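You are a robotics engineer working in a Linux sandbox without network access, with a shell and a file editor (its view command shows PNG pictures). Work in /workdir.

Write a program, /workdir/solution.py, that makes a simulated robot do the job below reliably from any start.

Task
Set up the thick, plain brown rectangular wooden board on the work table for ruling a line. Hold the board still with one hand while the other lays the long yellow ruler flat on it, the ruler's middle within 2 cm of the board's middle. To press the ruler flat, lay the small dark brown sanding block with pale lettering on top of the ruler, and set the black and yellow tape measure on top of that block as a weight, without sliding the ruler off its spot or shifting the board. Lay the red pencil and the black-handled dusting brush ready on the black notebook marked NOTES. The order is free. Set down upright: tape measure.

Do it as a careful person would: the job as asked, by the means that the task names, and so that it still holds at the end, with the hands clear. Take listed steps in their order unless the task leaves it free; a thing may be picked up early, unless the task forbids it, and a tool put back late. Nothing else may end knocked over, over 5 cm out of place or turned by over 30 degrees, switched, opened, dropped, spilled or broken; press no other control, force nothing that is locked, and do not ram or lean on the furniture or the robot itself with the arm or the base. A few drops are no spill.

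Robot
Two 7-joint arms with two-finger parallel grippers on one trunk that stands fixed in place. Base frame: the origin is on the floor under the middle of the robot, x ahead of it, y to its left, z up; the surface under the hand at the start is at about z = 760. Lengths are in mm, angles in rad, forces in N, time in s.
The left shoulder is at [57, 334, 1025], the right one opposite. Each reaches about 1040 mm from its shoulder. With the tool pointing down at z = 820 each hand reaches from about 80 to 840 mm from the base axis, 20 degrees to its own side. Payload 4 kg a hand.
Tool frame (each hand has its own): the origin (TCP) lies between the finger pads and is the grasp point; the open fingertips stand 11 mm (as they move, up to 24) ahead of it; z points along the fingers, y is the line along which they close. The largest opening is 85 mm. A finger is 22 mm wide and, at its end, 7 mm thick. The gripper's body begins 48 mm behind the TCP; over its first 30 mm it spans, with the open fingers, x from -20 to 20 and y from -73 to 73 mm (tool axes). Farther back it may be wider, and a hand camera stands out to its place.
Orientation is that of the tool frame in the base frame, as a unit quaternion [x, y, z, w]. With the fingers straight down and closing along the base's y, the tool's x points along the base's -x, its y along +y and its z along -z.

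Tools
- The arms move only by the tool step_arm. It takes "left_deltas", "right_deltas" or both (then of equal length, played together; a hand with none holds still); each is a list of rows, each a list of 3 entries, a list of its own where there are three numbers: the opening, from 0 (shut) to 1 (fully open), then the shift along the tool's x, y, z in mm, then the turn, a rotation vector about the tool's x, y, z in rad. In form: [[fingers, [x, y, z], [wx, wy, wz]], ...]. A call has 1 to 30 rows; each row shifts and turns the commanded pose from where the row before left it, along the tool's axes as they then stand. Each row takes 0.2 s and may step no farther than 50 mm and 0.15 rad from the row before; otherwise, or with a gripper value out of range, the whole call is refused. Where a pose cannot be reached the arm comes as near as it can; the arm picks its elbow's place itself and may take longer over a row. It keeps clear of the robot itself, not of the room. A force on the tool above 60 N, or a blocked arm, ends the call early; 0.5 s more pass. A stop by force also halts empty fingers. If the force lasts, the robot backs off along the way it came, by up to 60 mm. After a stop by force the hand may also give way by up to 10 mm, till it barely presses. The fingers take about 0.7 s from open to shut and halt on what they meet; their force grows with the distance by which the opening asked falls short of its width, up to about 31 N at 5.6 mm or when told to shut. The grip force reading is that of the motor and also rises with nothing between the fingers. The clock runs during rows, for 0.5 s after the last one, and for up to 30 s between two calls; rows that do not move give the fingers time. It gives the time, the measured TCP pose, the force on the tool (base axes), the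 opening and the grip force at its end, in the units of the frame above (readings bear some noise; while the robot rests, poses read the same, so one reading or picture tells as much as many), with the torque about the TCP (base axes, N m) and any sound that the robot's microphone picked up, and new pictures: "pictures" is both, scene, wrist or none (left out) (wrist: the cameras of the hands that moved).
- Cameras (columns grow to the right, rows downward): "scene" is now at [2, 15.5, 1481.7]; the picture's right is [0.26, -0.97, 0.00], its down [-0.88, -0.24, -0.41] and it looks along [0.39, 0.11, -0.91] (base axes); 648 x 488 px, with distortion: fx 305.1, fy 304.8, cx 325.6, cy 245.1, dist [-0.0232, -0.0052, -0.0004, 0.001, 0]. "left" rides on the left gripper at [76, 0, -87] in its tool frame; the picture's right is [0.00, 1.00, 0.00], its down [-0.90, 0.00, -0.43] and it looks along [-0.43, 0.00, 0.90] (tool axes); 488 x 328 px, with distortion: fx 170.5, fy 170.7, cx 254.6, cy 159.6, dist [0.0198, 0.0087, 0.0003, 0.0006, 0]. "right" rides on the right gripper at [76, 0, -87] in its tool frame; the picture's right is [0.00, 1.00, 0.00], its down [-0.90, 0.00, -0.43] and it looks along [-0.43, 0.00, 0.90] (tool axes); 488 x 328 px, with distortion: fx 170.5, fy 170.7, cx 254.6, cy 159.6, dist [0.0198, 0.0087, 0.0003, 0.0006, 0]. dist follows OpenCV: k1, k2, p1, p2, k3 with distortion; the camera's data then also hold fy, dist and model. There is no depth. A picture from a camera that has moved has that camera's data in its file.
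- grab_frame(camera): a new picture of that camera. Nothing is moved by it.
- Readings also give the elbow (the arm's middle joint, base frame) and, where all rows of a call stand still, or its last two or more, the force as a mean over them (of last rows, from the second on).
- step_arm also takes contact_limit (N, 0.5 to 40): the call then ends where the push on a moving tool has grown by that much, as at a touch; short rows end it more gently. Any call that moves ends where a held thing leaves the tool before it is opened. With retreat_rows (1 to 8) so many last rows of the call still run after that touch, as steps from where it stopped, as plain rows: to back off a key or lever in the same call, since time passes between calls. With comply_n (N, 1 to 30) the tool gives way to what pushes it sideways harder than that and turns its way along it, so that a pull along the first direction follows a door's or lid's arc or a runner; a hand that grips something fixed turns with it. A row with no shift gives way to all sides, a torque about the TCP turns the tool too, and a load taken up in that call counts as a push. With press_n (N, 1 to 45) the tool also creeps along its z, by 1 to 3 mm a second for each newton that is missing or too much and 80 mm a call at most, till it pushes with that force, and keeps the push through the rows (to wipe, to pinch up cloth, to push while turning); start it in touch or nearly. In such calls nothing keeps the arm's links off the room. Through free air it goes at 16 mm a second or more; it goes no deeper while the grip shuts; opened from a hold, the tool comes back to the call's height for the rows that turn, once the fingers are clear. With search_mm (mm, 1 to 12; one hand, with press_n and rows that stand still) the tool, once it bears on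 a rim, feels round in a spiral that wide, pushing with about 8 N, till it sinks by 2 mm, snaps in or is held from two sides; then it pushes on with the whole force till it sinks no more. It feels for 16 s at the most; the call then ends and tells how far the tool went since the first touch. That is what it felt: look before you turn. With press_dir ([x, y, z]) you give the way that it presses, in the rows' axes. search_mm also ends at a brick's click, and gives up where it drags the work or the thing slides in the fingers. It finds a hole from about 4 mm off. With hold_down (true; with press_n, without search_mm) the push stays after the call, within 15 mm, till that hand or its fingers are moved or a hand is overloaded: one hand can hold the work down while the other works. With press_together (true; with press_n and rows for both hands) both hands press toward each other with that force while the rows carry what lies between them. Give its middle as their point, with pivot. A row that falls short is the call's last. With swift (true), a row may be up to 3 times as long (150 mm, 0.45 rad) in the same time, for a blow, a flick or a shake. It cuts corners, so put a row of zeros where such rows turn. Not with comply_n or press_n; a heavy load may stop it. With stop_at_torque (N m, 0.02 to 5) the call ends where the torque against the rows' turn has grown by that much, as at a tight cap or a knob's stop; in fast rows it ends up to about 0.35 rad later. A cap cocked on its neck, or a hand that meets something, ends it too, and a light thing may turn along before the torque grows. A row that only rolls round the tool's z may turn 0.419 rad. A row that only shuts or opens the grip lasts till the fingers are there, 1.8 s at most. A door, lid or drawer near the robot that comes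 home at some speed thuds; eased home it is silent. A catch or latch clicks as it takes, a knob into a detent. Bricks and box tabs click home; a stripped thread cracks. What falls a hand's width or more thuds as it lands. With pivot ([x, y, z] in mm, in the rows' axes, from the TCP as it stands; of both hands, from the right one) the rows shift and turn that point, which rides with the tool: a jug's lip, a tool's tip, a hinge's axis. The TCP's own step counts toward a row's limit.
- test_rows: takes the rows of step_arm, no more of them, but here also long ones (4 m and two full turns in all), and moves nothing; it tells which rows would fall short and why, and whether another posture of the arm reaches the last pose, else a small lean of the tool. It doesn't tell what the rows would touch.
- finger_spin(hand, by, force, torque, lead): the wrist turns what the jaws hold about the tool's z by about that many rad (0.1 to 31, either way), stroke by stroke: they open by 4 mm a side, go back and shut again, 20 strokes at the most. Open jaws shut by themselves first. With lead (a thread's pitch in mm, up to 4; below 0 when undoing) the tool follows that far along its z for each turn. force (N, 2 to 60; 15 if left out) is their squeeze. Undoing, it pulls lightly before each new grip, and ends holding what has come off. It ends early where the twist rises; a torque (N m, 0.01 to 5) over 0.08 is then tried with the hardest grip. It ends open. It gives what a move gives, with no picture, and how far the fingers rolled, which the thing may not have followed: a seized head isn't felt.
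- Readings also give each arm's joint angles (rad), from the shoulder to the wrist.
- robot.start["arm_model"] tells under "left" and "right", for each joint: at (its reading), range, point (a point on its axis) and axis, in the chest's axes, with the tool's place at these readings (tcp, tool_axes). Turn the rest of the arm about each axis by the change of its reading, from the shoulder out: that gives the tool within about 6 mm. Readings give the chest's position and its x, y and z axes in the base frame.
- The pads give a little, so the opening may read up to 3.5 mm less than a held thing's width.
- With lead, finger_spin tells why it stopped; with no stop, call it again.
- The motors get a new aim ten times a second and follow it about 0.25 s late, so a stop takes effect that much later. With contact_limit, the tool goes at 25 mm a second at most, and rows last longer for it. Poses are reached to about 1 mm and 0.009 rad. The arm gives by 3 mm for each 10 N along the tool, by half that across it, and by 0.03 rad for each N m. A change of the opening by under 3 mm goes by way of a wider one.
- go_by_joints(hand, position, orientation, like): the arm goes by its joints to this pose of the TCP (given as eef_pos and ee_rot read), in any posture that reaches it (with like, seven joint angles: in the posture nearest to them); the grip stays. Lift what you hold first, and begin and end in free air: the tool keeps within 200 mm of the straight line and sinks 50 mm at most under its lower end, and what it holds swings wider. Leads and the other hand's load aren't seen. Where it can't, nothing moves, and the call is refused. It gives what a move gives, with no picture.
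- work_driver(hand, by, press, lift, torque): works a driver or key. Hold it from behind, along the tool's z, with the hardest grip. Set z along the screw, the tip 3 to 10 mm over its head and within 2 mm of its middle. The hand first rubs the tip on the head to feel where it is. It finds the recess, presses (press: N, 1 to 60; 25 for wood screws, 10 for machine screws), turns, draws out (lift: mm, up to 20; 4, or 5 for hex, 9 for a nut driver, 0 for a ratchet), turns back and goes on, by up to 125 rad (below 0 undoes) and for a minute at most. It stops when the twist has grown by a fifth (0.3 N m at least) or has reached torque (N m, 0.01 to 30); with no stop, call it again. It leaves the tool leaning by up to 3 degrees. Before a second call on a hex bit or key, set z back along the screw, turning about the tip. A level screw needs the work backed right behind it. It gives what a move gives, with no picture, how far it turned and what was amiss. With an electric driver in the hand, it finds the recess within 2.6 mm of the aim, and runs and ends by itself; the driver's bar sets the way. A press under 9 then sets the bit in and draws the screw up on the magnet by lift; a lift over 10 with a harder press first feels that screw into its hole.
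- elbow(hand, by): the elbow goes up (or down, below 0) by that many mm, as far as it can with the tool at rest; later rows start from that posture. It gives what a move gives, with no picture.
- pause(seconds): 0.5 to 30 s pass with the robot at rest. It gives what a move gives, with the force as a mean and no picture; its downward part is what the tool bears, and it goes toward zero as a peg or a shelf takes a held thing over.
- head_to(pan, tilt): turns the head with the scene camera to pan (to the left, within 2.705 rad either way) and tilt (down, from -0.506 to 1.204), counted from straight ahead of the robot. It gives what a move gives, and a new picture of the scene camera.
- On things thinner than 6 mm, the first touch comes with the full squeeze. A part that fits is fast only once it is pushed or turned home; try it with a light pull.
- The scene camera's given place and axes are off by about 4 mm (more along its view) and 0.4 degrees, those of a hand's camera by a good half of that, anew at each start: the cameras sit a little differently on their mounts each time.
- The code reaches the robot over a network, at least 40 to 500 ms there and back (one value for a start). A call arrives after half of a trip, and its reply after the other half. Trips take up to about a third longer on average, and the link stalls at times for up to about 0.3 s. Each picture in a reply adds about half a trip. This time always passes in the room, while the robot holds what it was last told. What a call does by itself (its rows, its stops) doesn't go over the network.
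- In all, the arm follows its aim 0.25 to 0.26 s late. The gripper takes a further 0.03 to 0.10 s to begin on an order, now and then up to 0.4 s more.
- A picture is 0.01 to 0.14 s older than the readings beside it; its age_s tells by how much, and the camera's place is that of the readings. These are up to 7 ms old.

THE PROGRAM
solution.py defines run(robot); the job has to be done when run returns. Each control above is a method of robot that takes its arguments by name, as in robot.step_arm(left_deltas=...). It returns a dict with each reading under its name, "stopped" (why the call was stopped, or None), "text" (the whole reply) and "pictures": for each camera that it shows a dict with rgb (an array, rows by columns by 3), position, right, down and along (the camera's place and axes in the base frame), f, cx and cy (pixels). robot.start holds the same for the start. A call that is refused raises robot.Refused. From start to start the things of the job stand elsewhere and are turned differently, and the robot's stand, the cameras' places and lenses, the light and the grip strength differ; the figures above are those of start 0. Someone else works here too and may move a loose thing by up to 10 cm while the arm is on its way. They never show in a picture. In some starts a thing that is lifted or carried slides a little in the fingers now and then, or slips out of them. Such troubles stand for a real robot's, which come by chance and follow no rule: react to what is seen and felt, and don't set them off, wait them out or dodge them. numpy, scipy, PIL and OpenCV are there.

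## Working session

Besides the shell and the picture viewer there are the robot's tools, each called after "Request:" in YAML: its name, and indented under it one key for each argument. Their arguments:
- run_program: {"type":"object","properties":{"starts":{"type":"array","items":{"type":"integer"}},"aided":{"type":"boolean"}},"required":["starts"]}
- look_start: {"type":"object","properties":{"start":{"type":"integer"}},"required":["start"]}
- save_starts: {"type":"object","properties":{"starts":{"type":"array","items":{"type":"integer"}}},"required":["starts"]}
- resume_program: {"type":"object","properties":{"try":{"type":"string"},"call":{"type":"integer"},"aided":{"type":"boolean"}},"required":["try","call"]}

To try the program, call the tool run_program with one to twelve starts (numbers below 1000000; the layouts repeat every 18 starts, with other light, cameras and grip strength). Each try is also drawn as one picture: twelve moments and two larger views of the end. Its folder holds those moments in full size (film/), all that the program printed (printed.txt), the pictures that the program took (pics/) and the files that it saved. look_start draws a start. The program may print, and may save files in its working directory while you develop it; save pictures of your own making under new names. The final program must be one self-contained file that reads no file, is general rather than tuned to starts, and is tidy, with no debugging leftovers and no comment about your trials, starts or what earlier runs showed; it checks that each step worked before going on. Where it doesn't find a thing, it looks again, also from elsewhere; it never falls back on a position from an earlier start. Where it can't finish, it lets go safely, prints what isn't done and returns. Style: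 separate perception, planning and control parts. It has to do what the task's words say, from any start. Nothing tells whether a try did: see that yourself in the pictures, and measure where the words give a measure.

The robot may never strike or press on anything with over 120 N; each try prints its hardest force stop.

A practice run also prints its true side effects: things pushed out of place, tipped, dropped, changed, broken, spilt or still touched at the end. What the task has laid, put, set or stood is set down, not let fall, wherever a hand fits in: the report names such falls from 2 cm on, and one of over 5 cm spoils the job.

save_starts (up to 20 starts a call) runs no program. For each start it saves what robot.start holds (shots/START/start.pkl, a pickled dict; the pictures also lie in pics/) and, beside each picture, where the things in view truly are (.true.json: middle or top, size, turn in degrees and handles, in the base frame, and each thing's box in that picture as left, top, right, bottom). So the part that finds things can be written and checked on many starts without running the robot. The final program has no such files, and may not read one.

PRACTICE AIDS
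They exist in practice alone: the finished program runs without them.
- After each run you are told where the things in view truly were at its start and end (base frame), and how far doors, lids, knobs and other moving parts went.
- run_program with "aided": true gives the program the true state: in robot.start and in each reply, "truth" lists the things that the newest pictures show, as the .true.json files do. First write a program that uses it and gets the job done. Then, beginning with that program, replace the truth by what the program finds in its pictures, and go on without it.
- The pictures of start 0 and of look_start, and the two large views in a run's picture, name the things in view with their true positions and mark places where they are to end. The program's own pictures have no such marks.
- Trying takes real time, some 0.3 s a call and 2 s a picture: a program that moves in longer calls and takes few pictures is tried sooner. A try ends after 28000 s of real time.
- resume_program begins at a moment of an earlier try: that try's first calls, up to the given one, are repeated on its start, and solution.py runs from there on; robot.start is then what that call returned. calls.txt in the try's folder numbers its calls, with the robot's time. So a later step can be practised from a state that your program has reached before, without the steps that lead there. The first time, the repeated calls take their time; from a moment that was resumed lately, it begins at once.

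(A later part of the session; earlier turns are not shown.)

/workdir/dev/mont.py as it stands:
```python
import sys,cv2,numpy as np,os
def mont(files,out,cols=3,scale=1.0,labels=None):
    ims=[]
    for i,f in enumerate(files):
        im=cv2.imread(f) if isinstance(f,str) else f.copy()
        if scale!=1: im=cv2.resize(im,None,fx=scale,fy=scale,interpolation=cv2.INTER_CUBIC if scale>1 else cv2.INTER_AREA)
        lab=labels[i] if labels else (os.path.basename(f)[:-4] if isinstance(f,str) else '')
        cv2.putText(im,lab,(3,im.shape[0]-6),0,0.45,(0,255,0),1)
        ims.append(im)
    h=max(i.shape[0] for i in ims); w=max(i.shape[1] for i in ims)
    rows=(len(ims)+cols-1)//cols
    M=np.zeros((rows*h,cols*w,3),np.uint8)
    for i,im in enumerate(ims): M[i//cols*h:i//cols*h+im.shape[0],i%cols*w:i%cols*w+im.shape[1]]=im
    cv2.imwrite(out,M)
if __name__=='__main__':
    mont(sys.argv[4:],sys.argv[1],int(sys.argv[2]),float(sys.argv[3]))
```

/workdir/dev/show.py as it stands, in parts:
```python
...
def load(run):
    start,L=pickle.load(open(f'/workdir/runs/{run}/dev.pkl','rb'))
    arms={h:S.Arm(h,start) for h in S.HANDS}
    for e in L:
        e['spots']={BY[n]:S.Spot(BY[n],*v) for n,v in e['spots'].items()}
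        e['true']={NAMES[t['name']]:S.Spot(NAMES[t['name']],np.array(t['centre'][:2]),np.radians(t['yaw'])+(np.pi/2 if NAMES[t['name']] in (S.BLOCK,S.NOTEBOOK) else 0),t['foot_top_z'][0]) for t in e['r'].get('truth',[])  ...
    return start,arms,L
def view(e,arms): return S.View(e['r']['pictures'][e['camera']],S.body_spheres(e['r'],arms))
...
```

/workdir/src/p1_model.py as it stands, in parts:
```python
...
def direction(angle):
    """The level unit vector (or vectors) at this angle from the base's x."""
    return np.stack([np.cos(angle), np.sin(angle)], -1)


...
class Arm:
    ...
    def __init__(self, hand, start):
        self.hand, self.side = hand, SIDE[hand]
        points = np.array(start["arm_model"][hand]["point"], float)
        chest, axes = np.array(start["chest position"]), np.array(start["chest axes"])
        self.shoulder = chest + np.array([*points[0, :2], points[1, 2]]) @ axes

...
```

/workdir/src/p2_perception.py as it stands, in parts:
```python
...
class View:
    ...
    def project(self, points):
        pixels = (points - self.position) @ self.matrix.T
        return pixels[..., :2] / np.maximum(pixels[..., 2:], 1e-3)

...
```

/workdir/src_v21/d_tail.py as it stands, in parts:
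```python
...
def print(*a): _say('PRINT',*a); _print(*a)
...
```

```bash
cd /workdir && echo 202 && sed -n '/PLAN tape/,+42p' runs/026_start202/log.txt | head -48 | grep -v "ODD" | cut -c1-150; echo 208; sed -n '/PLAN sanding/,+62p' runs/026_start208/log.txt | head -66 | grep -v "ODD" | cut -c1-150
```

```text
202
[ 123.6 #58] PLAN tape measure 1.8 left [3.14 0.   0.   0.  ] to [642. 189.] 0 760.0 hold None
[ 133.6 #60] pic 14 left
[ 133.6 #60]   near tape m [399. 424.] 352 z760 sc 0.94 seen 1.00 fit 0.94 ERR [ 4.1 -1.1] -3 dz 0 tilt 1
[ 136.5 #62] pic 15 left
[ 136.5 #62]   near tape m [400. 425.] -8 z760 sc 0.91 seen 1.00 fit 0.91 ERR [4.6 0.6] -3 dz 0 tilt 1
[ 143.2 #64] fingers left 0 -> 31.8 25.3
[ 143.2 #64] path 455 top 87
[ 147.1 #65] STOP step_arm stopped in row 16 (left hand): the held thing left the tool; the commanded pose is now the measured one
[ 147.1 #65] MISSED left [-121.59   70.13   58.69   -0.     -0.      0.  ] [ 0.26  0.53  0.17  1.69 -0.11  0.93 -0.05]
[ 148.6 #66] fingers left 58 -> 57.9 0.1
[ 148.6 #66] PRINT Setback: the tape measure slipped out of the fingers.
[ 150.2 #67] FIND tape measure
[ 151.3 #69] pic 16 left
[ 151.3 #69]   near tape m [425. 236.] 7 z760 sc 0.87 seen 1.00 fit 0.87 ERR [11.  21.1] 5 dz 0 tilt 90
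[ 151.3 #69] PLAN tape measure 1.1 left [3.14 0.   0.   0.  ] to [625. 196.] 0 760.0 hold None
[ 157.5 #71] pic 17 left
[ 157.5 #71]   near tape m [426. 234.] 191 z760 sc 0.83 seen 1.00 fit 0.83 ERR [11.5 19. ] 9 dz 0 tilt 90
[ 163.6 #73] pic 18 left
[ 163.6 #73]   near tape m [406. 235.] 186 z760 sc 0.85 seen 1.00 fit 0.85 ERR [-8.3 20.4] 4 dz 0 tilt 90
[ 163.6 #73] PRINT Setback: the tape measure has moved.
[ 165.8 #74] FIND tape measure
[ 169.3 #76] pic 19 left
[ 169.3 #76]   near tape m [413. 226.] -2 z760 sc 0.78 seen 1.00 fit 0.78 ERR [-1.5 10.8] -4 dz 0 tilt 90
[ 169.3 #76] PLAN tape measure 1.1 left [3.14 0.   0.   0.  ] to [613. 186.] 0 760.0 hold None
[ 177.5 #78] pic 20 left
[ 177.5 #78]   near tape m [425. 233.] 189 z760 sc 0.84 seen 1.00 fit 0.84 ERR [10.7 17.3] 7 dz 0 tilt 90
[ 183.4 #80] pic 21 left
[ 183.4 #80]   near tape m [408. 236.] 178 z760 sc 0.85 seen 1.00 fit 0.85 ERR [-5.8 20.8] -4 dz 0 tilt 90
[ 183.4 #80] PRINT Setback: the tape measure has moved.
[ 185.7 #81] FIND tape measure
[ 189.2 #83] pic 22 left
[ 189.2 #83]   near tape m [417. 226.] 182 z760 sc 0.78 seen 1.00 fit 0.78 ERR [ 2.2 10.6] -0 dz 0 tilt 90
[ 189.2 #83] PLAN tape measure 1.1 left [0. 0. 0. 0.] to [617. 186.] 180 760.0 hold None
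[ 197.2 #85] pic 23 left
[ 197.2 #85]   near tape m [426. 233.] 188 z760 sc 0.84 seen 1.00 fit 0.84 ERR [11.9 17.9] 6 dz 0 tilt 90
[ 199.2 #87] pic 24 left
[ 199.2 #87]   near tape m [420. 236.] 7 z760 sc 0.82 seen 1.00 fit 0.82 ERR [ 5.3 20.7] 5 dz 0 tilt 90
[ 222.4 #91] PRINT Setback: the fingers met the tape measure.
[ 224.0 #92] FIND tape measure
[ 227.3 #94] pic 25 left
[ 227.3 #94]   near tape m [415. 226.] 185 z760 sc 0.79 seen 1.00 fit 0.79 ERR [ 0.8 11.1] 3 dz 0 tilt 90
[ 227.3 #94] PLAN tape measure 1.4 left [0.   0.24 0.   0.  ] to [615. 186.] 180 760.0 hold None
[ 235.8 #96] pic 26 left
[ 248.1 #101] PLAN tape measure 1.4 left [0.   0.24 0.   0.  ] to [615. 186.] 180 760.0 hold None
[ 257.0 #103] pic 29 left
[ 257.0 #103]   near tape m [421. 234.] 5 z760 sc 0.84 seen 1.00 fit 0.84 ERR [ 6.9 19.3] 3 dz 0 tilt 90
[ 263.3 #105] pic 30 left
[ 263.3 #105]   near tape m [405. 235.] 172 z760 sc 0.86 seen 1.00 fit 0.86 ERR [-9.1 20.8] -10 dz 0 tilt 90
208
[ 215.0 #88] PLAN sanding block 1.0 right [ 3.14 -0.48  0.    0.  ] to [384.  44.] 81 793.0 hold None
[ 219.1 #90] pic 19 right
[ 219.1 #90]   near sandin [ 887. -429.] 4 z760 sc 0.90 seen 1.00 fit 0.90 ERR [2.4 0.9] -0 dz 0 tilt 0
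[ 221.9 #92] pic 20 right
[ 221.9 #92]   near sandin [ 888. -428.] 3 z760 sc 0.95 seen 1.00 fit 0.95 ERR [3.4 1.6] -1 dz 0 tilt 0
[ 227.9 #94] touch right 2.8 [-0.55  0.44 -0.   -0.   -0.  ]
[ 231.5 #96] fingers right 0 -> 60.1 39.3
[ 231.5 #96] path 1020 top 54
[ 243.0 #99] pic 21 right
[ 243.0 #99]   inhand [-2.8  0.2] -4.3 tilt 0
[ 243.0 #99]   near board [385.  45.] 80 z760 sc 0.61 seen 0.35 fit 1.08 ERR [0.6 0.4] -1 dz 0 tilt 0
[ 248.2 #101] touch right 4.3 [-0.07  0.06 -0.01  0.   -0.  ]
[ 249.3 #102] fingers right 76 -> 76.1 0.0
[ 252.6 #105] pic 22 right
[ 252.6 #105]   near board [386.  48.] 81 z760 sc 0.85 seen 0.81 fit 0.99 ERR [ 3.6 -0.1] -0 dz 0 tilt 0
[ 252.6 #105]   near ruler [385.  47.] 81 z790 sc 0.80 seen 0.65 fit 1.09 ERR [-4.1 -0.4] -0 dz 0 tilt 0
[ 252.6 #105]   near sandin [384.  46.] 81 z793 sc 1.00 seen 1.00 fit 1.00 ERR [3.6 0.4] 0 dz 0 tilt 0
[ 259.4 #106] POSTURE right [-0.07  0.5   1.44  1.61  2.64 -1.48 -2.59]
[ 270.6 #107] PLAN tape measure 0.4 left [3.14 0.   0.   0.  ] to [384.  46.] 261 806.0 hold None
[ 276.9 #109] pic 23 left
[ 276.9 #109]   near tape m [437. 312.] 249 z760 sc 0.91 seen 1.00 fit 0.91 ERR [ 5.  -0.8] -4 dz 0 tilt 1
[ 279.5 #111] pic 24 left
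[ 279.5 #111]   near tape m [437. 312.] 250 z760 sc 0.96 seen 1.00 fit 0.96 ERR [ 4.8 -0.2] -3 dz 0 tilt 1
[ 286.4 #113] fingers left 0 -> 31.9 39.1
[ 286.4 #113] path 440 top 73
[ 291.4 #115] pic 25 left
[ 291.4 #115]   inhand [-19.4   0.3] -28.4 tilt 0
[ 291.4 #115]   near board [386.  48.] 81 z760 sc 0.64 seen 0.45 fit 1.00 ERR [ 3.6 -0.1] -0 dz 0 tilt 0
[ 293.5 #116] touch left 24.8 [-1.34  0.46  0.   -0.01  0.  ]
[ 294.6 #117] fingers left 48 -> 48.3 0.3
[ 298.3 #120] pic 26 left
[ 298.3 #120]   near board [385.  46.] 80 z760 sc 0.66 seen 0.80 fit 0.73 ERR [2.1 0.7] -1 dz 0 tilt 0
[ 298.3 #120]   near ruler [385.  47.] 81 z790 sc 0.74 seen 0.55 fit 1.11 ERR [-4.1 -0.4] -0 dz 0 tilt 0
[ 298.3 #120]   near sandin [338.  42.] 80 z790 sc 0.71 seen 0.70 fit 0.86 ERR [ 0.9 -2.1] -1 dz 0 tilt 0
[ 298.3 #120]   near tape m [395.  45.] 119 z793 sc 0.80 seen 1.00 fit 0.80 ERR [ 15.6 -39.5] 39 dz 5 tilt 94
[ 298.3 #120] PLAN sanding block 57.9 left [  0.     0.48   0.   -30.  ] to [385.  47.] 261 793.0 hold None
[ 303.0 #122] pic 27 left
[ 303.0 #122]   near sandin [336.  41.] 81 z790 sc 0.78 seen 0.79 fit 0.90 ERR [-0.4  0. ] -0 dz 0 tilt 0
[ 305.2 #124] pic 28 left
[ 305.2 #124]   near sandin [337.  39.] 80 z790 sc 0.72 seen 0.78 fit 0.82 ERR [-2. -1.] -1 dz 0 tilt 0
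[ 310.6 #126] touch left 2.9 [-0.19 -0.24 -0.01  0.   -0.  ]
[ 313.4 #128] fingers left 0 -> 59.9 39.3
[ 313.4 #128] path 425 top 121
[ 324.6 #130] DEV left [1.56 0.25 9.23 0.   0.01 0.01] [ 0.72  0.57  0.61  2.12 -1.14  0.92 -0.7 ]
[ 324.6 #131] pic 29 left
[ 324.6 #131]   inhand [1.3 0.4] 0.3 tilt 4
[ 324.6 #131]   near board [386.  48.] 81 z760 sc 0.55 seen 0.36 fit 0.81 ERR [ 3.6 -0.1] -0 dz 0 tilt 0
[ 326.4 #132] touch left 30.1 [2.17 0.45 0.   0.   0.01]
[ 327.6 #133] fingers left 76 -> 76.0 0.0
[ 330.7 #136] pic 30 left
[ 330.7 #136]   near board [386.  48.] 81 z760 sc 0.67 seen 0.62 fit 0.86 ERR [ 3.6 -0.1] -0 dz 0 tilt 0
[ 330.7 #136]   near ruler [385.  47.] 81 z790 sc 0.67 seen 0.46 fit 1.09 ERR [-4.1 -0.4] -0 dz 0 tilt 0
[ 330.7 #136]   near sandin [385.  47.] 261 z793 sc 0.54 seen 0.31 fit 0.83 ERR [-1.7  3. ] 1 dz 3 tilt 42
[ 330.7 #136]   near tape m [435.  47.] 111 z760 sc 0.76 seen 1.00 fit 0.76 ERR [ 6.5 -0.5] 31 dz -28 tilt 94
[ 330.7 #136] FIND sanding block
[ 337.3 #138] pic 31 left
[ 337.3 #138]   near sandin [366.  49.] 81 z790 sc 0.62 seen 0.56 fit 0.79 ERR [  0.  -16.2] 1 dz 0 tilt 42
[ 343.2 #139] PLAN sanding block 56.4 right [  0.     0.48   0.   -30.  ] to [385.  47.] 261 793.0 hold None
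[ 348.9 #141] pic 32 right
[ 348.9 #141]   near sandin [260.  18.] 91 z760 sc 0.62 seen 0.98 fit 0.63 ERR [  49.  -115.2] 11 dz -30 tilt 42
[ 348.9 #141] PRINT Setback: the sanding block is not where it was.
[ 348.9 #141] FIND sanding block
[ 351.7 #143] pic 33 right
[ 351.7 #143] PLAN sanding block 56.0 right [  0.     0.48   0.   -30.  ] to [385.  47.] 261 793.0 hold None
[ 355.2 #145] pic 34 right
[ 355.2 #145]   near sandin [377.  49.] 76 z790 sc 0.71 seen 0.76 fit 0.82 ERR [-1.8 -5.3] -4 dz 0 tilt 42
```

```bash
cd /workdir && cat > dev/crops.py <<'EOF'
"""crops.py name run:pic ...: enlarged crops round a thing's true place."""
import sys; sys.path[:0]=['/workdir/dev']
import show, lib as S, numpy as np, cv2
from mont import mont
ims=[]; cache={}
for a in sys.argv[2:]:
    run,i=a.split(':')
    if run not in cache: cache={run:show.load(run)}
    start,arms,L=cache[run]; e=L[int(i)]; v=show.view(e,arms)
    t=[t for t in e['r']['truth'] if t['name']==sys.argv[1]][0]; c=np.array(t['centre']); p=v.project(c); r=70*v.focal_length/((c-v.position)@v.matrix[2])
    M=np.array([[150/r,0,150-p[0]*150/r],[0,150/r,150-p[1]*150/r]])
    ims.append(cv2.warpAffine(e['r']['pictures'][e['camera']]['rgb'][...,::-1].copy(),M,(300,300),flags=cv2.INTER_CUBIC))
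    print(a,{k:t[k] for k in t if k not in('name','box')})
mont(ims,'/workdir/view/a.png',4,1)
EOF
python3 dev/crops.py "tape measure" 026_start202:14 026_start202:16 026_start202:17 026_start202:19 026_start202:24 026_start208:25 026_start208:26 026_start208:30 | cut -c1-330
```

```text
026_start202:14 {'centre': [395.0, 425.0, 793.0], 'size': [72.0, 32.0, 67.0], 'yaw': -5.0, 'tilt': 1, 'foot_top_z': [760.0, 827.0]}
026_start202:16 {'centre': [415.0, 215.0, 777.0], 'size': [72.0, 32.0, 67.0], 'yaw': 2.0, 'tilt': 90, 'foot_top_z': [760.0, 794.0]}
026_start202:17 {'centre': [415.0, 215.0, 777.0], 'size': [72.0, 32.0, 67.0], 'yaw': 2.0, 'tilt': 90, 'foot_top_z': [760.0, 794.0]}
026_start202:19 {'centre': [415.0, 215.0, 777.0], 'size': [72.0, 32.0, 67.0], 'yaw': 2.0, 'tilt': 90, 'foot_top_z': [760.0, 794.0]}
026_start202:24 {'centre': [415.0, 215.0, 777.0], 'size': [72.0, 32.0, 67.0], 'yaw': 2.0, 'tilt': 90, 'foot_top_z': [760.0, 794.0]}
026_start208:25 {'centre': [386.0, 66.0, 839.0], 'size': [72.0, 32.0, 67.0], 'yaw': -99.0, 'tilt': 0, 'foot_top_z': [805.0, 873.0]}
026_start208:26 {'centre': [437.0, 53.0, 807.0], 'size': [72.0, 32.0, 67.0], 'yaw': -100.0, 'tilt': 94, 'foot_top_z': [788.0, 825.0]}
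026_start208:30 {'centre': [437.0, 53.0, 807.0], 'size': [72.0, 32.0, 67.0], 'yaw': -100.0, 'tilt': 94, 'foot_top_z': [788.0, 825.0]}
```

View /workdir/view/a.png

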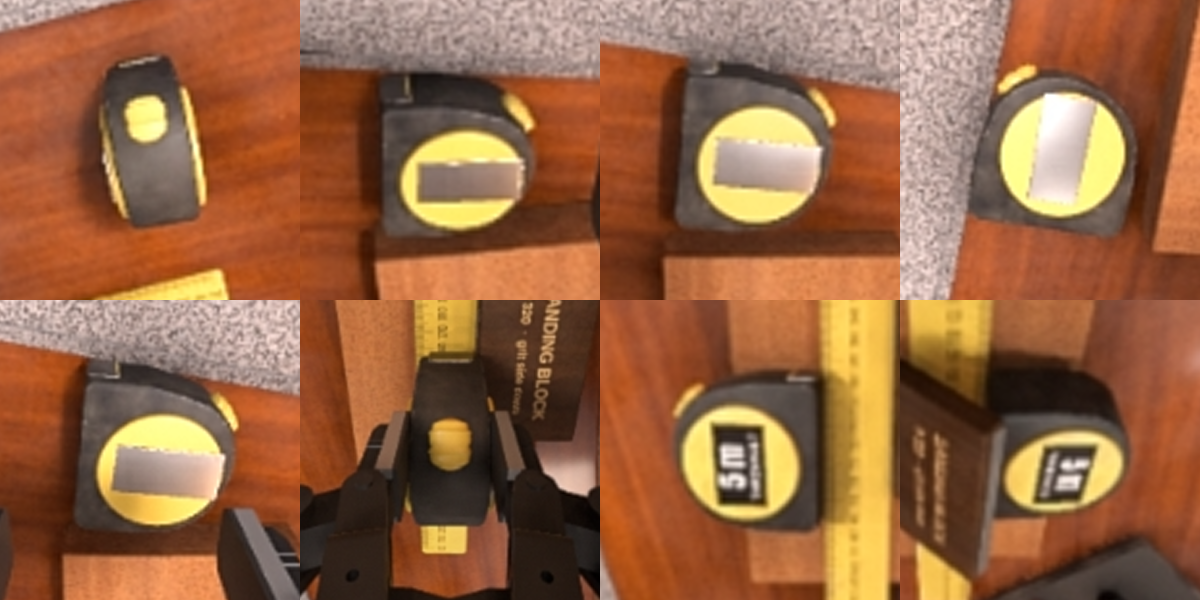

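```bash
cd /workdir && cat > /tmp/rect.py <<'EOF'
import sys; sys.path[:0]=['/workdir/dev']
import show, lib as S, numpy as np, cv2
from mont import mont
ims=[]
for run,idx,up in (('026_start202',(19,17),-1),('026_start208',(26,),1)):
    start,arms,L=show.load(run)
    for i in idx:
        e=L[i]; v=show.view(e,arms); t=[t for t in e['r']['truth'] if t['name']=='tape measure'][0]; c=np.array(t['centre']); p=e['r']['pictures'][e['camera']]
        lens=np.array([[p['f'],0,p['cx']],[0,p['fy'],p['cy']],[0,0,1]]); und=cv2.undistort(p['rgb'],lens,np.array(p['dist'],float))
        yaw=np.radians(t['yaw']); ax=S.direction(np.array([yaw,yaw+np.pi/2]))
        g=(np.stack(np.meshgrid(np.arange(400),np.arange(400)),-1)-200)/4*[1,-1]
        px=v.project(np.dstack([c[:2]+g@ax,np.full((400,400),c[2]+15)]))
        im=cv2.remap(und,px[...,0].astype('f'),px[...,1].astype('f'),cv2.INTER_CUBIC)[...,::-1].copy()
        for k in range(0,400,40): im[k,::4]=255; im[::4,k]=255
        ims.append(im)
mont(ims,'/workdir/view/a.png',3,1)
EOF
python3 /tmp/rect.py; echo 205; grep -v "pic \|ODD" runs/026_start205/log.txt | sed -n '/PLAN ruler/,$p' | cut -c1-140 | grep "PLAN\|PRINT\|path\|touch\|STOP\|FIND\|tilt [1-9][0-9]\|any" | head -60
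```

```text
205
[ 121.4 #52] PLAN ruler 1.0 left [3.14 0.48 0.   0.  ] to [328.  87.] 90 790.0 hold [380.25   1.38 816.58   2.62   0.45   0.  ]
[ 133.0 #57] touch right -0.4 [-0.38 -0.29  0.   -0.   -0.  ]
[ 149.8 #66] touch left 0.0 [ 0.35  0.42  0.   -0.    0.  ]
[ 151.5 #68] path 355 top 45
[ 154.2 #69] STOP step_arm stopped in row 10 (left hand): the held thing left the tool; the commanded pose is now the measured one
[ 155.4 #70] PRINT Setback: the ruler slipped out of the fingers.
[ 160.7 #73] FIND ruler
[ 174.8 #76] PLAN ruler 2.1 left [ 0.   -0.24  0.    0.  ] to [329.  80.] 91 790.0 hold [385.07  -6.84 816.18   2.62   0.6    0.  ]
[ 186.3 #81] touch right -0.5 [ 0.29 -0.83 -0.    0.   -0.  ]
[ 202.5 #90] touch left 0.3 [-0.05 -0.6   0.    0.   -0.  ]
[ 204.5 #92] path 285 top 45
[ 214.3 #95] touch left -0.2 [ 0.03 -0.68  0.    0.   -0.  ]
[ 225.2 #101] PLAN sanding block 0.5 right [ 3.14 -0.08  0.    0.  ] to [330.  77.] 90 793.0 hold None
[ 235.7 #107] touch right 1.9 [ 0.01 -0.45  0.01  0.    0.01]
[ 238.2 #109] path 805 top 58
[ 252.9 #114] touch right 1.8 [-0.25  0.67 -0.   -0.   -0.  ]
[ 262.8 #119] PLAN tape measure 0.3 left [3.14 0.   0.   0.  ] to [330.  78.] 270 806.0 hold None
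[ 275.3 #125] path 415 top 73
[ 282.0 #128] touch left 27.8 [-2.2   0.35 -0.   -0.   -0.  ]
[ 285.7 #132]   near tape m [330. 129.] 269 z793 sc 0.93 seen 1.00 fit 0.93 ERR [-2.   1.2] -3 dz 2 tilt 14
[ 292.9 #133] PLAN sanding block 54.7 right [ 3.14 -0.16  0.    0.  ] to [330.  78.] 90 793.0 hold None
[ 305.5 #139] touch right None [-0.07 -0.23 -0.    0.    0.  ]
[ 308.1 #141] path 50 top 121
[ 310.7 #143]   inhand [-2.5  0.1] -5.7 tilt 18
[ 315.9 #145] touch right 2.5 [-0.05 -0.14 -0.    0.    0.  ]
[ 319.6 #149] PLAN tape measure 1.2 right [0. 0. 0. 0.] to [490.   0.] 270 760.0 hold None
[ 333.4 #155] path 275 top 70
[ 340.8 #158] touch right 5.3 [-0.42  0.02  0.   -0.    0.  ]
[ 353.1 #163] PLAN ruler 66.0 right [  3.14  -0.64   0.   -60.  ] to [330.  80.] 135 790.0 hold [281.47   9.77 814.84   3.67   0.     0.45]
[ 364.3 #168] touch left -1.6 [ 0.63 -0.37  0.    0.01 -0.  ]
[ 373.1 #171] PRINT Setback: the board is not where it was.
[ 381.6 #173] FIND board
[ 392.8 #176] PLAN sanding block 1.4 right [3.14 0.   0.   0.  ] to [250. 320.] 90 760.0 hold None
[ 405.3 #182] touch right -3.0 [ 0.35 -0.74 -0.   -0.    0.  ]
[ 407.8 #184] path 290 top 54
[ 414.5 #187] touch right 9.2 [-0.22 -0.38 -0.    0.   -0.  ]
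[ 426.8 #192] PLAN ruler 3.4 right [  3.14  -0.56   0.   -60.  ] to [330.  80.] 435 790.0 hold [288.11 160.65 814.2    3.14   0.     0.  ]
[ 438.4 #197] touch left -0.5 [ 0.33 -0.47  0.    0.    0.  ]
[ 447.5 #202] PRINT Setback: the ruler has moved.
[ 458.4 #205] PLAN sanding block 0.1 right [3.14 0.   0.   0.  ] to [332.  79.] 90 793.0 hold None
[ 466.0 #209] PRINT Setback: the sanding block has moved.
[ 467.9 #210] FIND sanding block
[ 484.8 #218] touch right -0.4 [ 0.02 -0.23  0.    0.   -0.  ]
[ 491.3 #220] FIND sanding block
[ 493.4 #222] PLAN sanding block 0.1 right [3.14 0.   0.   0.  ] to [332.  79.] 90 793.0 hold None
[ 502.6 #228] touch right 0.2 [-0.85 -0.38 -0.   -0.    0.  ]
[ 505.0 #230] path 260 top 54
[ 507.4 #231] STOP step_arm stopped in row 8 (right hand): the held thing left the tool; the commanded pose is now the measured one
[ 508.9 #232] PRINT Setback: the sanding block slipped out of the fingers.
[ 510.5 #233] FIND sanding block
[ 525.9 #241] touch right -0.3 [ 0.01  0.38  0.    0.   -0.  ]
[ 532.5 #243] FIND sanding block
[ 534.6 #245] PLAN sanding block 0.2 right [3.14 0.   0.   0.  ] to [332.  79.] 90 793.0 hold None
[ 543.6 #251] touch right 0.4 [ 0.13  0.09 -0.   -0.    0.  ]
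[ 546.0 #253] path 265 top 54
[ 554.5 #257] touch right 0.1 [ 0.34  0.4  -0.   -0.   -0.  ]
[ 558.2 #261] PLAN tape measure 0.2 right [0. 0. 0. 0.] to [333.  80.] 270 806.0 hold None
[ 570.5 #267] path 205 top 73
[ 579.0 #271] touch right -0.3 [ 0.72  0.25  0.   -0.   -0.  ]
[ 590.4 #278] PRINT Done.
```

View /workdir/view/a.png

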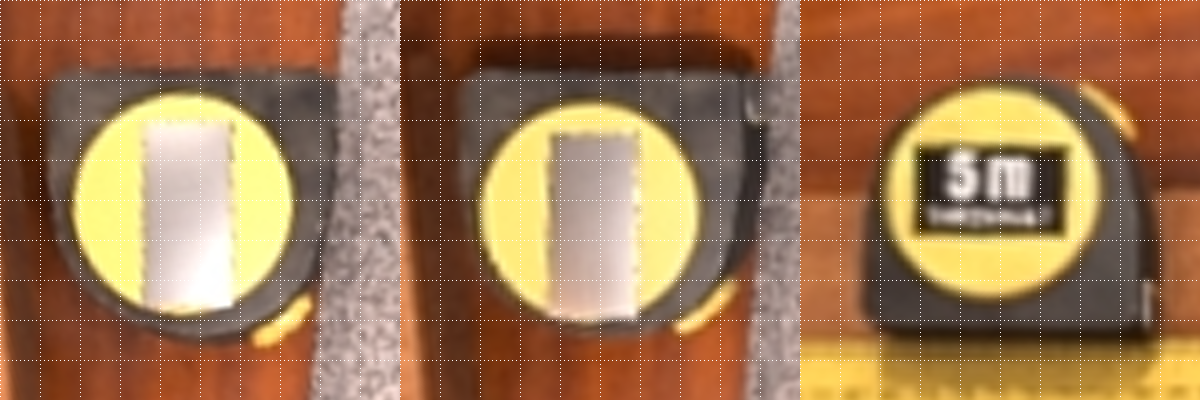

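```bash
cd /workdir && cat > dev/held.py <<'EOF'
"""held.py globs...: collects the pictures of a held tape measure into /tmp/held.pkl and draws them."""
import sys,glob,pickle,os; sys.path[:0]=['/workdir/dev']
import show, lib as S, numpy as np, cv2
from scipy.spatial.transform import Rotation as R
out=[]
for d in sorted(sum([glob.glob('/workdir/runs/'+g) for g in sys.argv[1:]],[])):
    if not os.path.exists(d+'/dev.pkl'): continue
    try: start,arms,L=show.load(os.path.basename(d))
    except Exception as ex: continue
    for i,e in enumerate(L):
        h=e.get('held')
        if h and h['thing']=='tape measure' and e['camera']==h['hand'] and S.TAPE in e['true']:
            r={k:v for k,v in e['r'].items() if k not in('pictures','arm_model')}; r['pictures']={e['camera']:e['r']['pictures'][e['camera']]}
            out.append(dict(name=f'{os.path.basename(d)}:{i}',e={**e,'r':r,'spots':{},'true':{}},arms=arms,true=(e['true'][S.TAPE].xy,e['true'][S.TAPE].yaw,e['true'][S.TAPE].base)))
pickle.dump(out,open('/tmp/held.pkl','wb')); print(len(out))
from mont import mont
ims=[]
for o in out[-24:]:
    im=o['e']['r']['pictures'][o['e']['camera']]['rgb'][100:328,175:335,::-1].copy(); h=o['e']['held']
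    cv2.putText(im,f"{h['turn']:.0f} {h['tilt']:.1f}",(2,12),0,0.45,(255,255,255)); ims.append(im)
mont(ims,'/workdir/view/a.png',8,1)
EOF
python3 dev/held.py '017*' '019*' '021*' '026*'
```

```text
27
```

View /workdir/view/a.png

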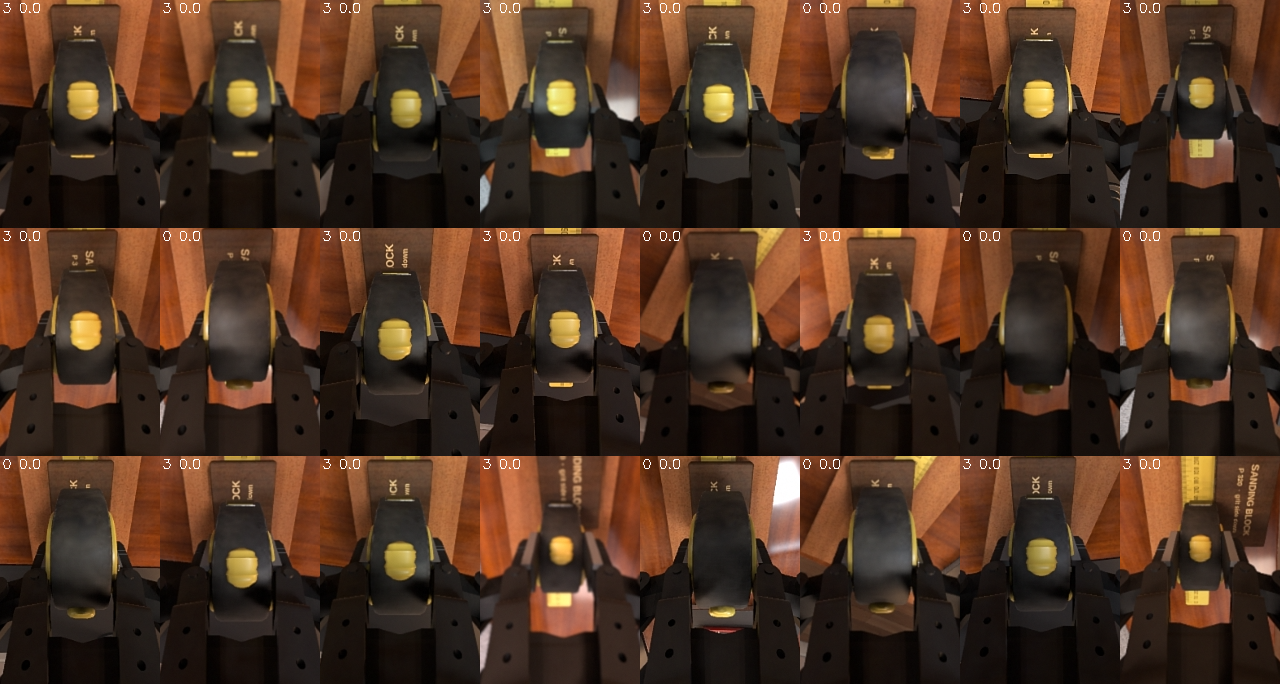

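```bash
cd /workdir && wc -l src/*.py && cat src/p1_model.py
```

```text
    60 src/d_tail.py
   273 src/p1_model.py
   556 src/p2_perception.py
   394 src/p3_planning.py
   129 src/p4_control.py
   393 src/p5_job.py
   133 src/t5_job.py
    28 src/x_collect.py
    16 src/x_drop.py
    17 src/x_reach.py
    23 src/x_ruler.py
  2022 total
"""Sets up a board for ruling a line, and lays a pencil and a brush on a notebook.

The parts are: the model of things and robot, perception, planning, control, and the job
that ties them together. Lengths are in mm, angles in rad, places in the base frame.
"""
from dataclasses import dataclass, field, replace
from functools import partial
from itertools import product

import cv2
import numpy as np
from scipy.ndimage import gaussian_filter1d
from scipy.sparse import csr_matrix
from scipy.sparse.csgraph import dijkstra
from scipy.spatial.transform import Rotation

# ======================================================================================
# Model: the things of the job and the robot's body
# ======================================================================================

TABLE_Z = 760.0
TRAVEL_HEIGHT = 150.0           # of empty fingers above the table; clears the tallest things on it
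HANDS = ("left", "right")
SIDE = {"left": 1.0, "right": -1.0}
OTHER = {"left": "right", "right": "left"}
FULL_OPENING = 85.0
HAND_LENGTH = 310.0             # from the wrist's centre to the TCP
UP = np.array([0.0, 0.0, 1.0])


@dataclass(frozen=True)
class Thing:
    """A thing of the job, with the size of the box around it."""
    name: str
    length: float
    width: float
    height: float


BOARD = Thing("board", 200, 120, 30)
NOTEBOOK = Thing("notebook", 210, 155, 13)
RULER = Thing("ruler", 312, 34, 3)
BLOCK = Thing("sanding block", 110, 60, 13)
TAPE = Thing("tape measure", 72, 32, 67)
PENCIL = Thing("pencil", 172, 8, 8)
BRUSH = Thing("dusting brush", 155, 22, 24)
THINGS = (BOARD, NOTEBOOK, RULER, BLOCK, TAPE, PENCIL, BRUSH)
GOES_ON = {PENCIL: NOTEBOOK, BRUSH: NOTEBOOK, RULER: BOARD, BLOCK: RULER, TAPE: BLOCK}   # in working order


def foundation(thing):
    """The thing at the bottom of the pile to which a thing belongs."""
    return foundation(GOES_ON[thing]) if thing in GOES_ON else thing


def direction(angle):
    """The level unit vector (or vectors) at this angle from the base's x."""
    return np.stack([np.cos(angle), np.sin(angle)], -1)


def wrap(angle, period=2 * np.pi):
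    return (angle + period / 2) % period - period / 2


@dataclass(frozen=True, eq=False)
class Spot:
    """Where a thing lies: its middle, the way of its length, the height of its underside."""
    thing: Thing
    xy: np.ndarray
    yaw: float
    base: float = TABLE_Z

    @property
    def top(self):
        return self.base + self.thing.height

    @property
    def axes(self):
        return direction(np.array([self.yaw, self.yaw + np.pi / 2]))

    def to_base(self, local):
        return self.xy + np.asarray(local, float) @ self.axes

    def to_local(self, xy):
        return (np.asarray(xy, float) - self.xy) @ self.axes.T

    def outline(self, step=None):
        """The corners of the footprint or, with a step, points all round it."""
        half = np.array([self.thing.length, self.thing.width]) / 2
        corners = half * np.array([[1, 1], [-1, 1], [-1, -1], [1, -1]])
        if step:
            corners = np.vstack([np.linspace(a, b, int(np.linalg.norm(b - a) / step) + 2)
                                 for a, b in zip(corners, np.roll(corners, -1, 0))])
        return self.to_base(corners)

    def corners(self, margin=0.0):
        """The eight corners of the box around the thing, widened by a margin."""
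        half = np.array([self.thing.length, self.thing.width]) / 2 + margin
        return np.array([[*self.to_base(half * signs), z] for *signs, z
                         in product((-1, 1), (-1, 1), (self.base, self.top))])

    def level_distance(self, xy):
        """How far points lie outside the footprint (negative inside)."""
        over = np.abs(self.to_local(xy)) - np.array([self.thing.length, self.thing.width]) / 2
        return np.linalg.norm(np.maximum(over, 0), axis=-1) + np.minimum(over.max(-1), 0)

    def distance(self, points):
        """How far points in space lie from the thing, which counts as solid down to the table."""
        level, above = self.level_distance(points[..., :2]), points[..., 2] - self.top
        return (np.hypot(np.maximum(level, 0), np.maximum(above, 0))
                + np.minimum(np.maximum(level, above), 0))

    def carried(self, before, after):
        """This spot, taken along by a thing that went from one spot to another."""
        return replace(self, xy=after.to_base(before.to_local(self.xy)), yaw=self.yaw + after.yaw - before.yaw,
                       base=self.base + after.base - before.base)

    def shift_from(self, other):
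        """The most that a point on the thing's axis lies away from its place at another spot."""
        turn = abs(wrap(self.yaw - other.yaw, np.pi))
        return np.linalg.norm(self.xy - other.xy) + turn * min(self.thing.length / 2, 60)


# An aim is a pose of a hand: x, y, z of the TCP, heading, tilt, roll. With no tilt and roll
# the fingers point down and the tool's -x points along the heading. A tilt turns the tool
# about the line along which the fingers close; below zero it lifts the camera's side.

def tool_axes(aim):
    """The tool's rotation matrix at an aim, or the matrices at an array of aims."""
    aim = np.asarray(aim, float)
    angles = (aim[..., [3, 5, 4]] * [1, 1, -1]).reshape(-1, 3)
    matrices = Rotation.from_euler("ZXY", angles).as_matrix() * [-1, 1, -1]
    return matrices.reshape(aim.shape[:-1] + (3, 3))


def shifted(aim, shift):
    return np.asarray(aim, float) + np.concatenate([shift, np.zeros(3)])


def carried_aim(aim, before, after):
    """An aim, taken along by a thing that went from one spot to another."""
    return np.array([*after.to_base(before.to_local(aim[:2])), aim[2], aim[3] + after.yaw - before.yaw, *aim[4:]])


def tip_length(opening):
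    """How far the fingertips stand ahead of the TCP at an opening."""
    return np.interp(opening, [0, 12, 25, 38, 51, 68, 85], [24.2, 24.3, 24, 22.9, 20.6, 16.6, 10.9])


def hand_spheres(opening):
    """The hand as spheres (x, y, z, radius) in the tool frame; the first twelve are the pads."""
    tip, half = tip_length(opening), opening / 2
    pairs = list(product((-1, 1), repeat=2))
    spheres = [(7 * i, j * (half + r), tip - back, r)
               for back, r in ((4, 4), (17, 5), (30, 6)) for i, j in pairs]
    spheres += [(7 * i, j * (half + 16), tip - 46, 14) for i, j in pairs]
    spheres += [(5 * i, j * (half / 2 + 40), -72, 15) for i, j in pairs]
    spheres += [(0, 0, -68, 24), (0, 0, -112, 40), (0, 0, -160, 41),         # palm
                (82, 0, -98, 23), (-45, 0, -100, 22),                        # camera, back box
                (60, -25, -152, 26), (60, 25, -152, 26),                     # sensor bar
                (0, 0, -210, 44), (0, 0, -260, 48), (0, 0, -HAND_LENGTH, 55)]
    return np.array(spheres, float)


def with_radii(centres, radii):
    return np.concatenate([centres, np.broadcast_to(radii, centres.shape[:-1])[..., None]], -1)


def place_spheres(aim, spheres):
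    """Tool-frame spheres in the base frame, at an aim or at each of an array of aims."""
    aim = np.asarray(aim, float)
    return with_radii(aim[..., None, :3] + spheres[:, :3] @ np.swapaxes(tool_axes(aim), -1, -2), spheres[:, 3])


def sphere_gaps(sets, others):
    """The least gap between each of some sets of spheres and one set of others."""
    sets, gaps = np.float32(sets), np.inf
    x, y, z, radii = np.ascontiguousarray(np.moveaxis(sets, -1, 0))
    for other in np.float32(others):
        apart = np.sqrt((x - other[0]) ** 2 + (y - other[1]) ** 2 + (z - other[2]) ** 2)
        gaps = np.minimum(gaps, apart - other[3])
    return (gaps - radii).min(-1)


class Arm:
    """What one arm can reach, judged by the wrist's place relative to the shoulder."""
    NEAREST, FARTHEST = 256.0, 721.0
    TWIST_LIMIT = 2.55          # of the last joint, with room for the elbow's own choice
    ELBOW_RISE, LINK_RADIUS = 400.0, 62.0

    def __init__(self, hand, start):
        self.hand, self.side = hand, SIDE[hand]
        points = np.array(start["arm_model"][hand]["point"], float)
        chest, axes = np.array(start["chest position"]), np.array(start["chest axes"])
        self.shoulder = chest + np.array([*points[0, :2], points[1, 2]]) @ axes

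    def to_wrist(self, aim):
        aim = np.asarray(aim, float)
        return aim[..., :3] - HAND_LENGTH * tool_axes(aim)[..., 2] - self.shoulder

    def azimuth(self, aim):
        wrist = self.to_wrist(aim)
        return np.arctan2(wrist[..., 1], wrist[..., 0])

    def twist(self, aim):
        """About the angle of the last joint at an aim, with the elbow up."""
        return wrap(np.pi - self.side * (np.asarray(aim)[..., 3] - self.azimuth(aim)))

    def unwound(self, aim, twist=0.0):
        """The same pose, with the full turns in its heading that put the last joint near twist."""
        aim = np.array(aim, float)
        wanted = self.azimuth(aim) + self.side * (np.pi - twist)
        aim[..., 3] = wanted + wrap(aim[..., 3] - wanted)
        return aim

    def within_reach(self, aim):
        """The aim, moved level if it is out of reach or would stand the upper arm on end."""
        wrist = self.to_wrist(aim)
        radius = np.linalg.norm(wrist[:2])
        least = self.NEAREST + 0.25 * max(0, wrist[2] - 100)
        most = np.sqrt(self.FARTHEST ** 2 - wrist[2] ** 2)
        return shifted(aim, [*(wrist[:2] * (np.clip(radius, least, most) / radius - 1)), 0])

    def overlook(self, aim, spot):
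        """An aim above another from which the hand's camera sees a spot and its surroundings."""
        z = tool_axes(aim)[:, 2]
        rise = max(TABLE_Z + TRAVEL_HEIGHT - spot.base, 120, 0.6 * spot.thing.length)
        return self.within_reach(shifted(aim, z * rise / z[2]))

    def plumb_overlook(self, heading, spot):
        """The like, straight over the spot's middle."""
        return self.overlook([*spot.xy, spot.top + 20, heading, 0, 0], spot)

    def rest_aim(self):
        """Where the hand waits, clear of the work and of the head's view of it."""
        azimuth = self.side * 1.0
        return self.unwound([*(self.shoulder[:2] + 400 * direction(azimuth)), TABLE_Z + 290, azimuth + np.pi, 0, 0])

    def route(self, start, goal):
        """Waypoints for the empty hand: up over all things, across and down, all within reach."""
        goal = self.unwound(goal)
        ends = [shifted(aim, max(0, TABLE_Z + TRAVEL_HEIGHT + 24 - aim[2]) * UP) for aim in (start, goal)]
        return [self.within_reach(aim) for aim in np.linspace(*ends, 9)] + [goal]

    def spheres(self, aim, in_hand):
        """The given tool-frame spheres at an aim, and the links as if they ran level at the elbow's height."""
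        links = self.shoulder + np.linspace(0, 1, 9)[:, None] * self.to_wrist(aim)[..., None, :] * [1, 1, 0]
        links = with_radii(links + self.ELBOW_RISE * UP, self.LINK_RADIUS)
        return np.concatenate([place_spheres(aim, in_hand), links], -2)

    def strain(self, aim):
        """A cost for being near the arm's limits; infinite beyond them."""
        stretch, twist = np.linalg.norm(self.to_wrist(aim), axis=-1), np.abs(self.twist(aim))
        room = np.minimum(stretch - self.NEAREST, self.FARTHEST - stretch)
        cost = np.maximum(0, 1 - room / 25) * 0.4 + 0.1 * twist + np.maximum(0, twist - 1.9)
        return np.where((room < 0) | (twist > self.TWIST_LIMIT), np.inf, cost)


def body_spheres(reading, arms):
    """Both arms with their hands as spheres (x, y, z, radius) in the base frame."""
    spheres = []
    for hand, arm in arms.items():
        axes = Rotation.from_quat(reading[f"{hand}_ee_rot"]).as_matrix()
        own = hand_spheres(reading[f"{hand}_width"])
        pivots = np.array([(14 * i, 16 * j, -66, 9) for i, j in product((-1, 1), repeat=2)])
        knuckles = np.linspace(own[8:12] + [0, 0, -16, 2], pivots, 5).reshape(-1, 4)
        own = np.vstack([own, (own[:16] + own[4:20]) / 2, knuckles])
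        own[:, :3] = reading[f"{hand}_eef_pos"] + own[:, :3] @ axes.T
        wrist, elbow = reading[f"{hand}_eef_pos"] - HAND_LENGTH * axes[:, 2], reading[f"{hand}_elbow"]
        joints = [wrist, elbow, arm.shoulder, arm.shoulder - 300 * UP]
        links = np.vstack([np.linspace(a, b, 9) for a, b in zip(joints, joints[1:])])
        spheres += [own + [0, 0, 0, 2], with_radii(links, arm.LINK_RADIUS)]
    return np.vstack(spheres)
```

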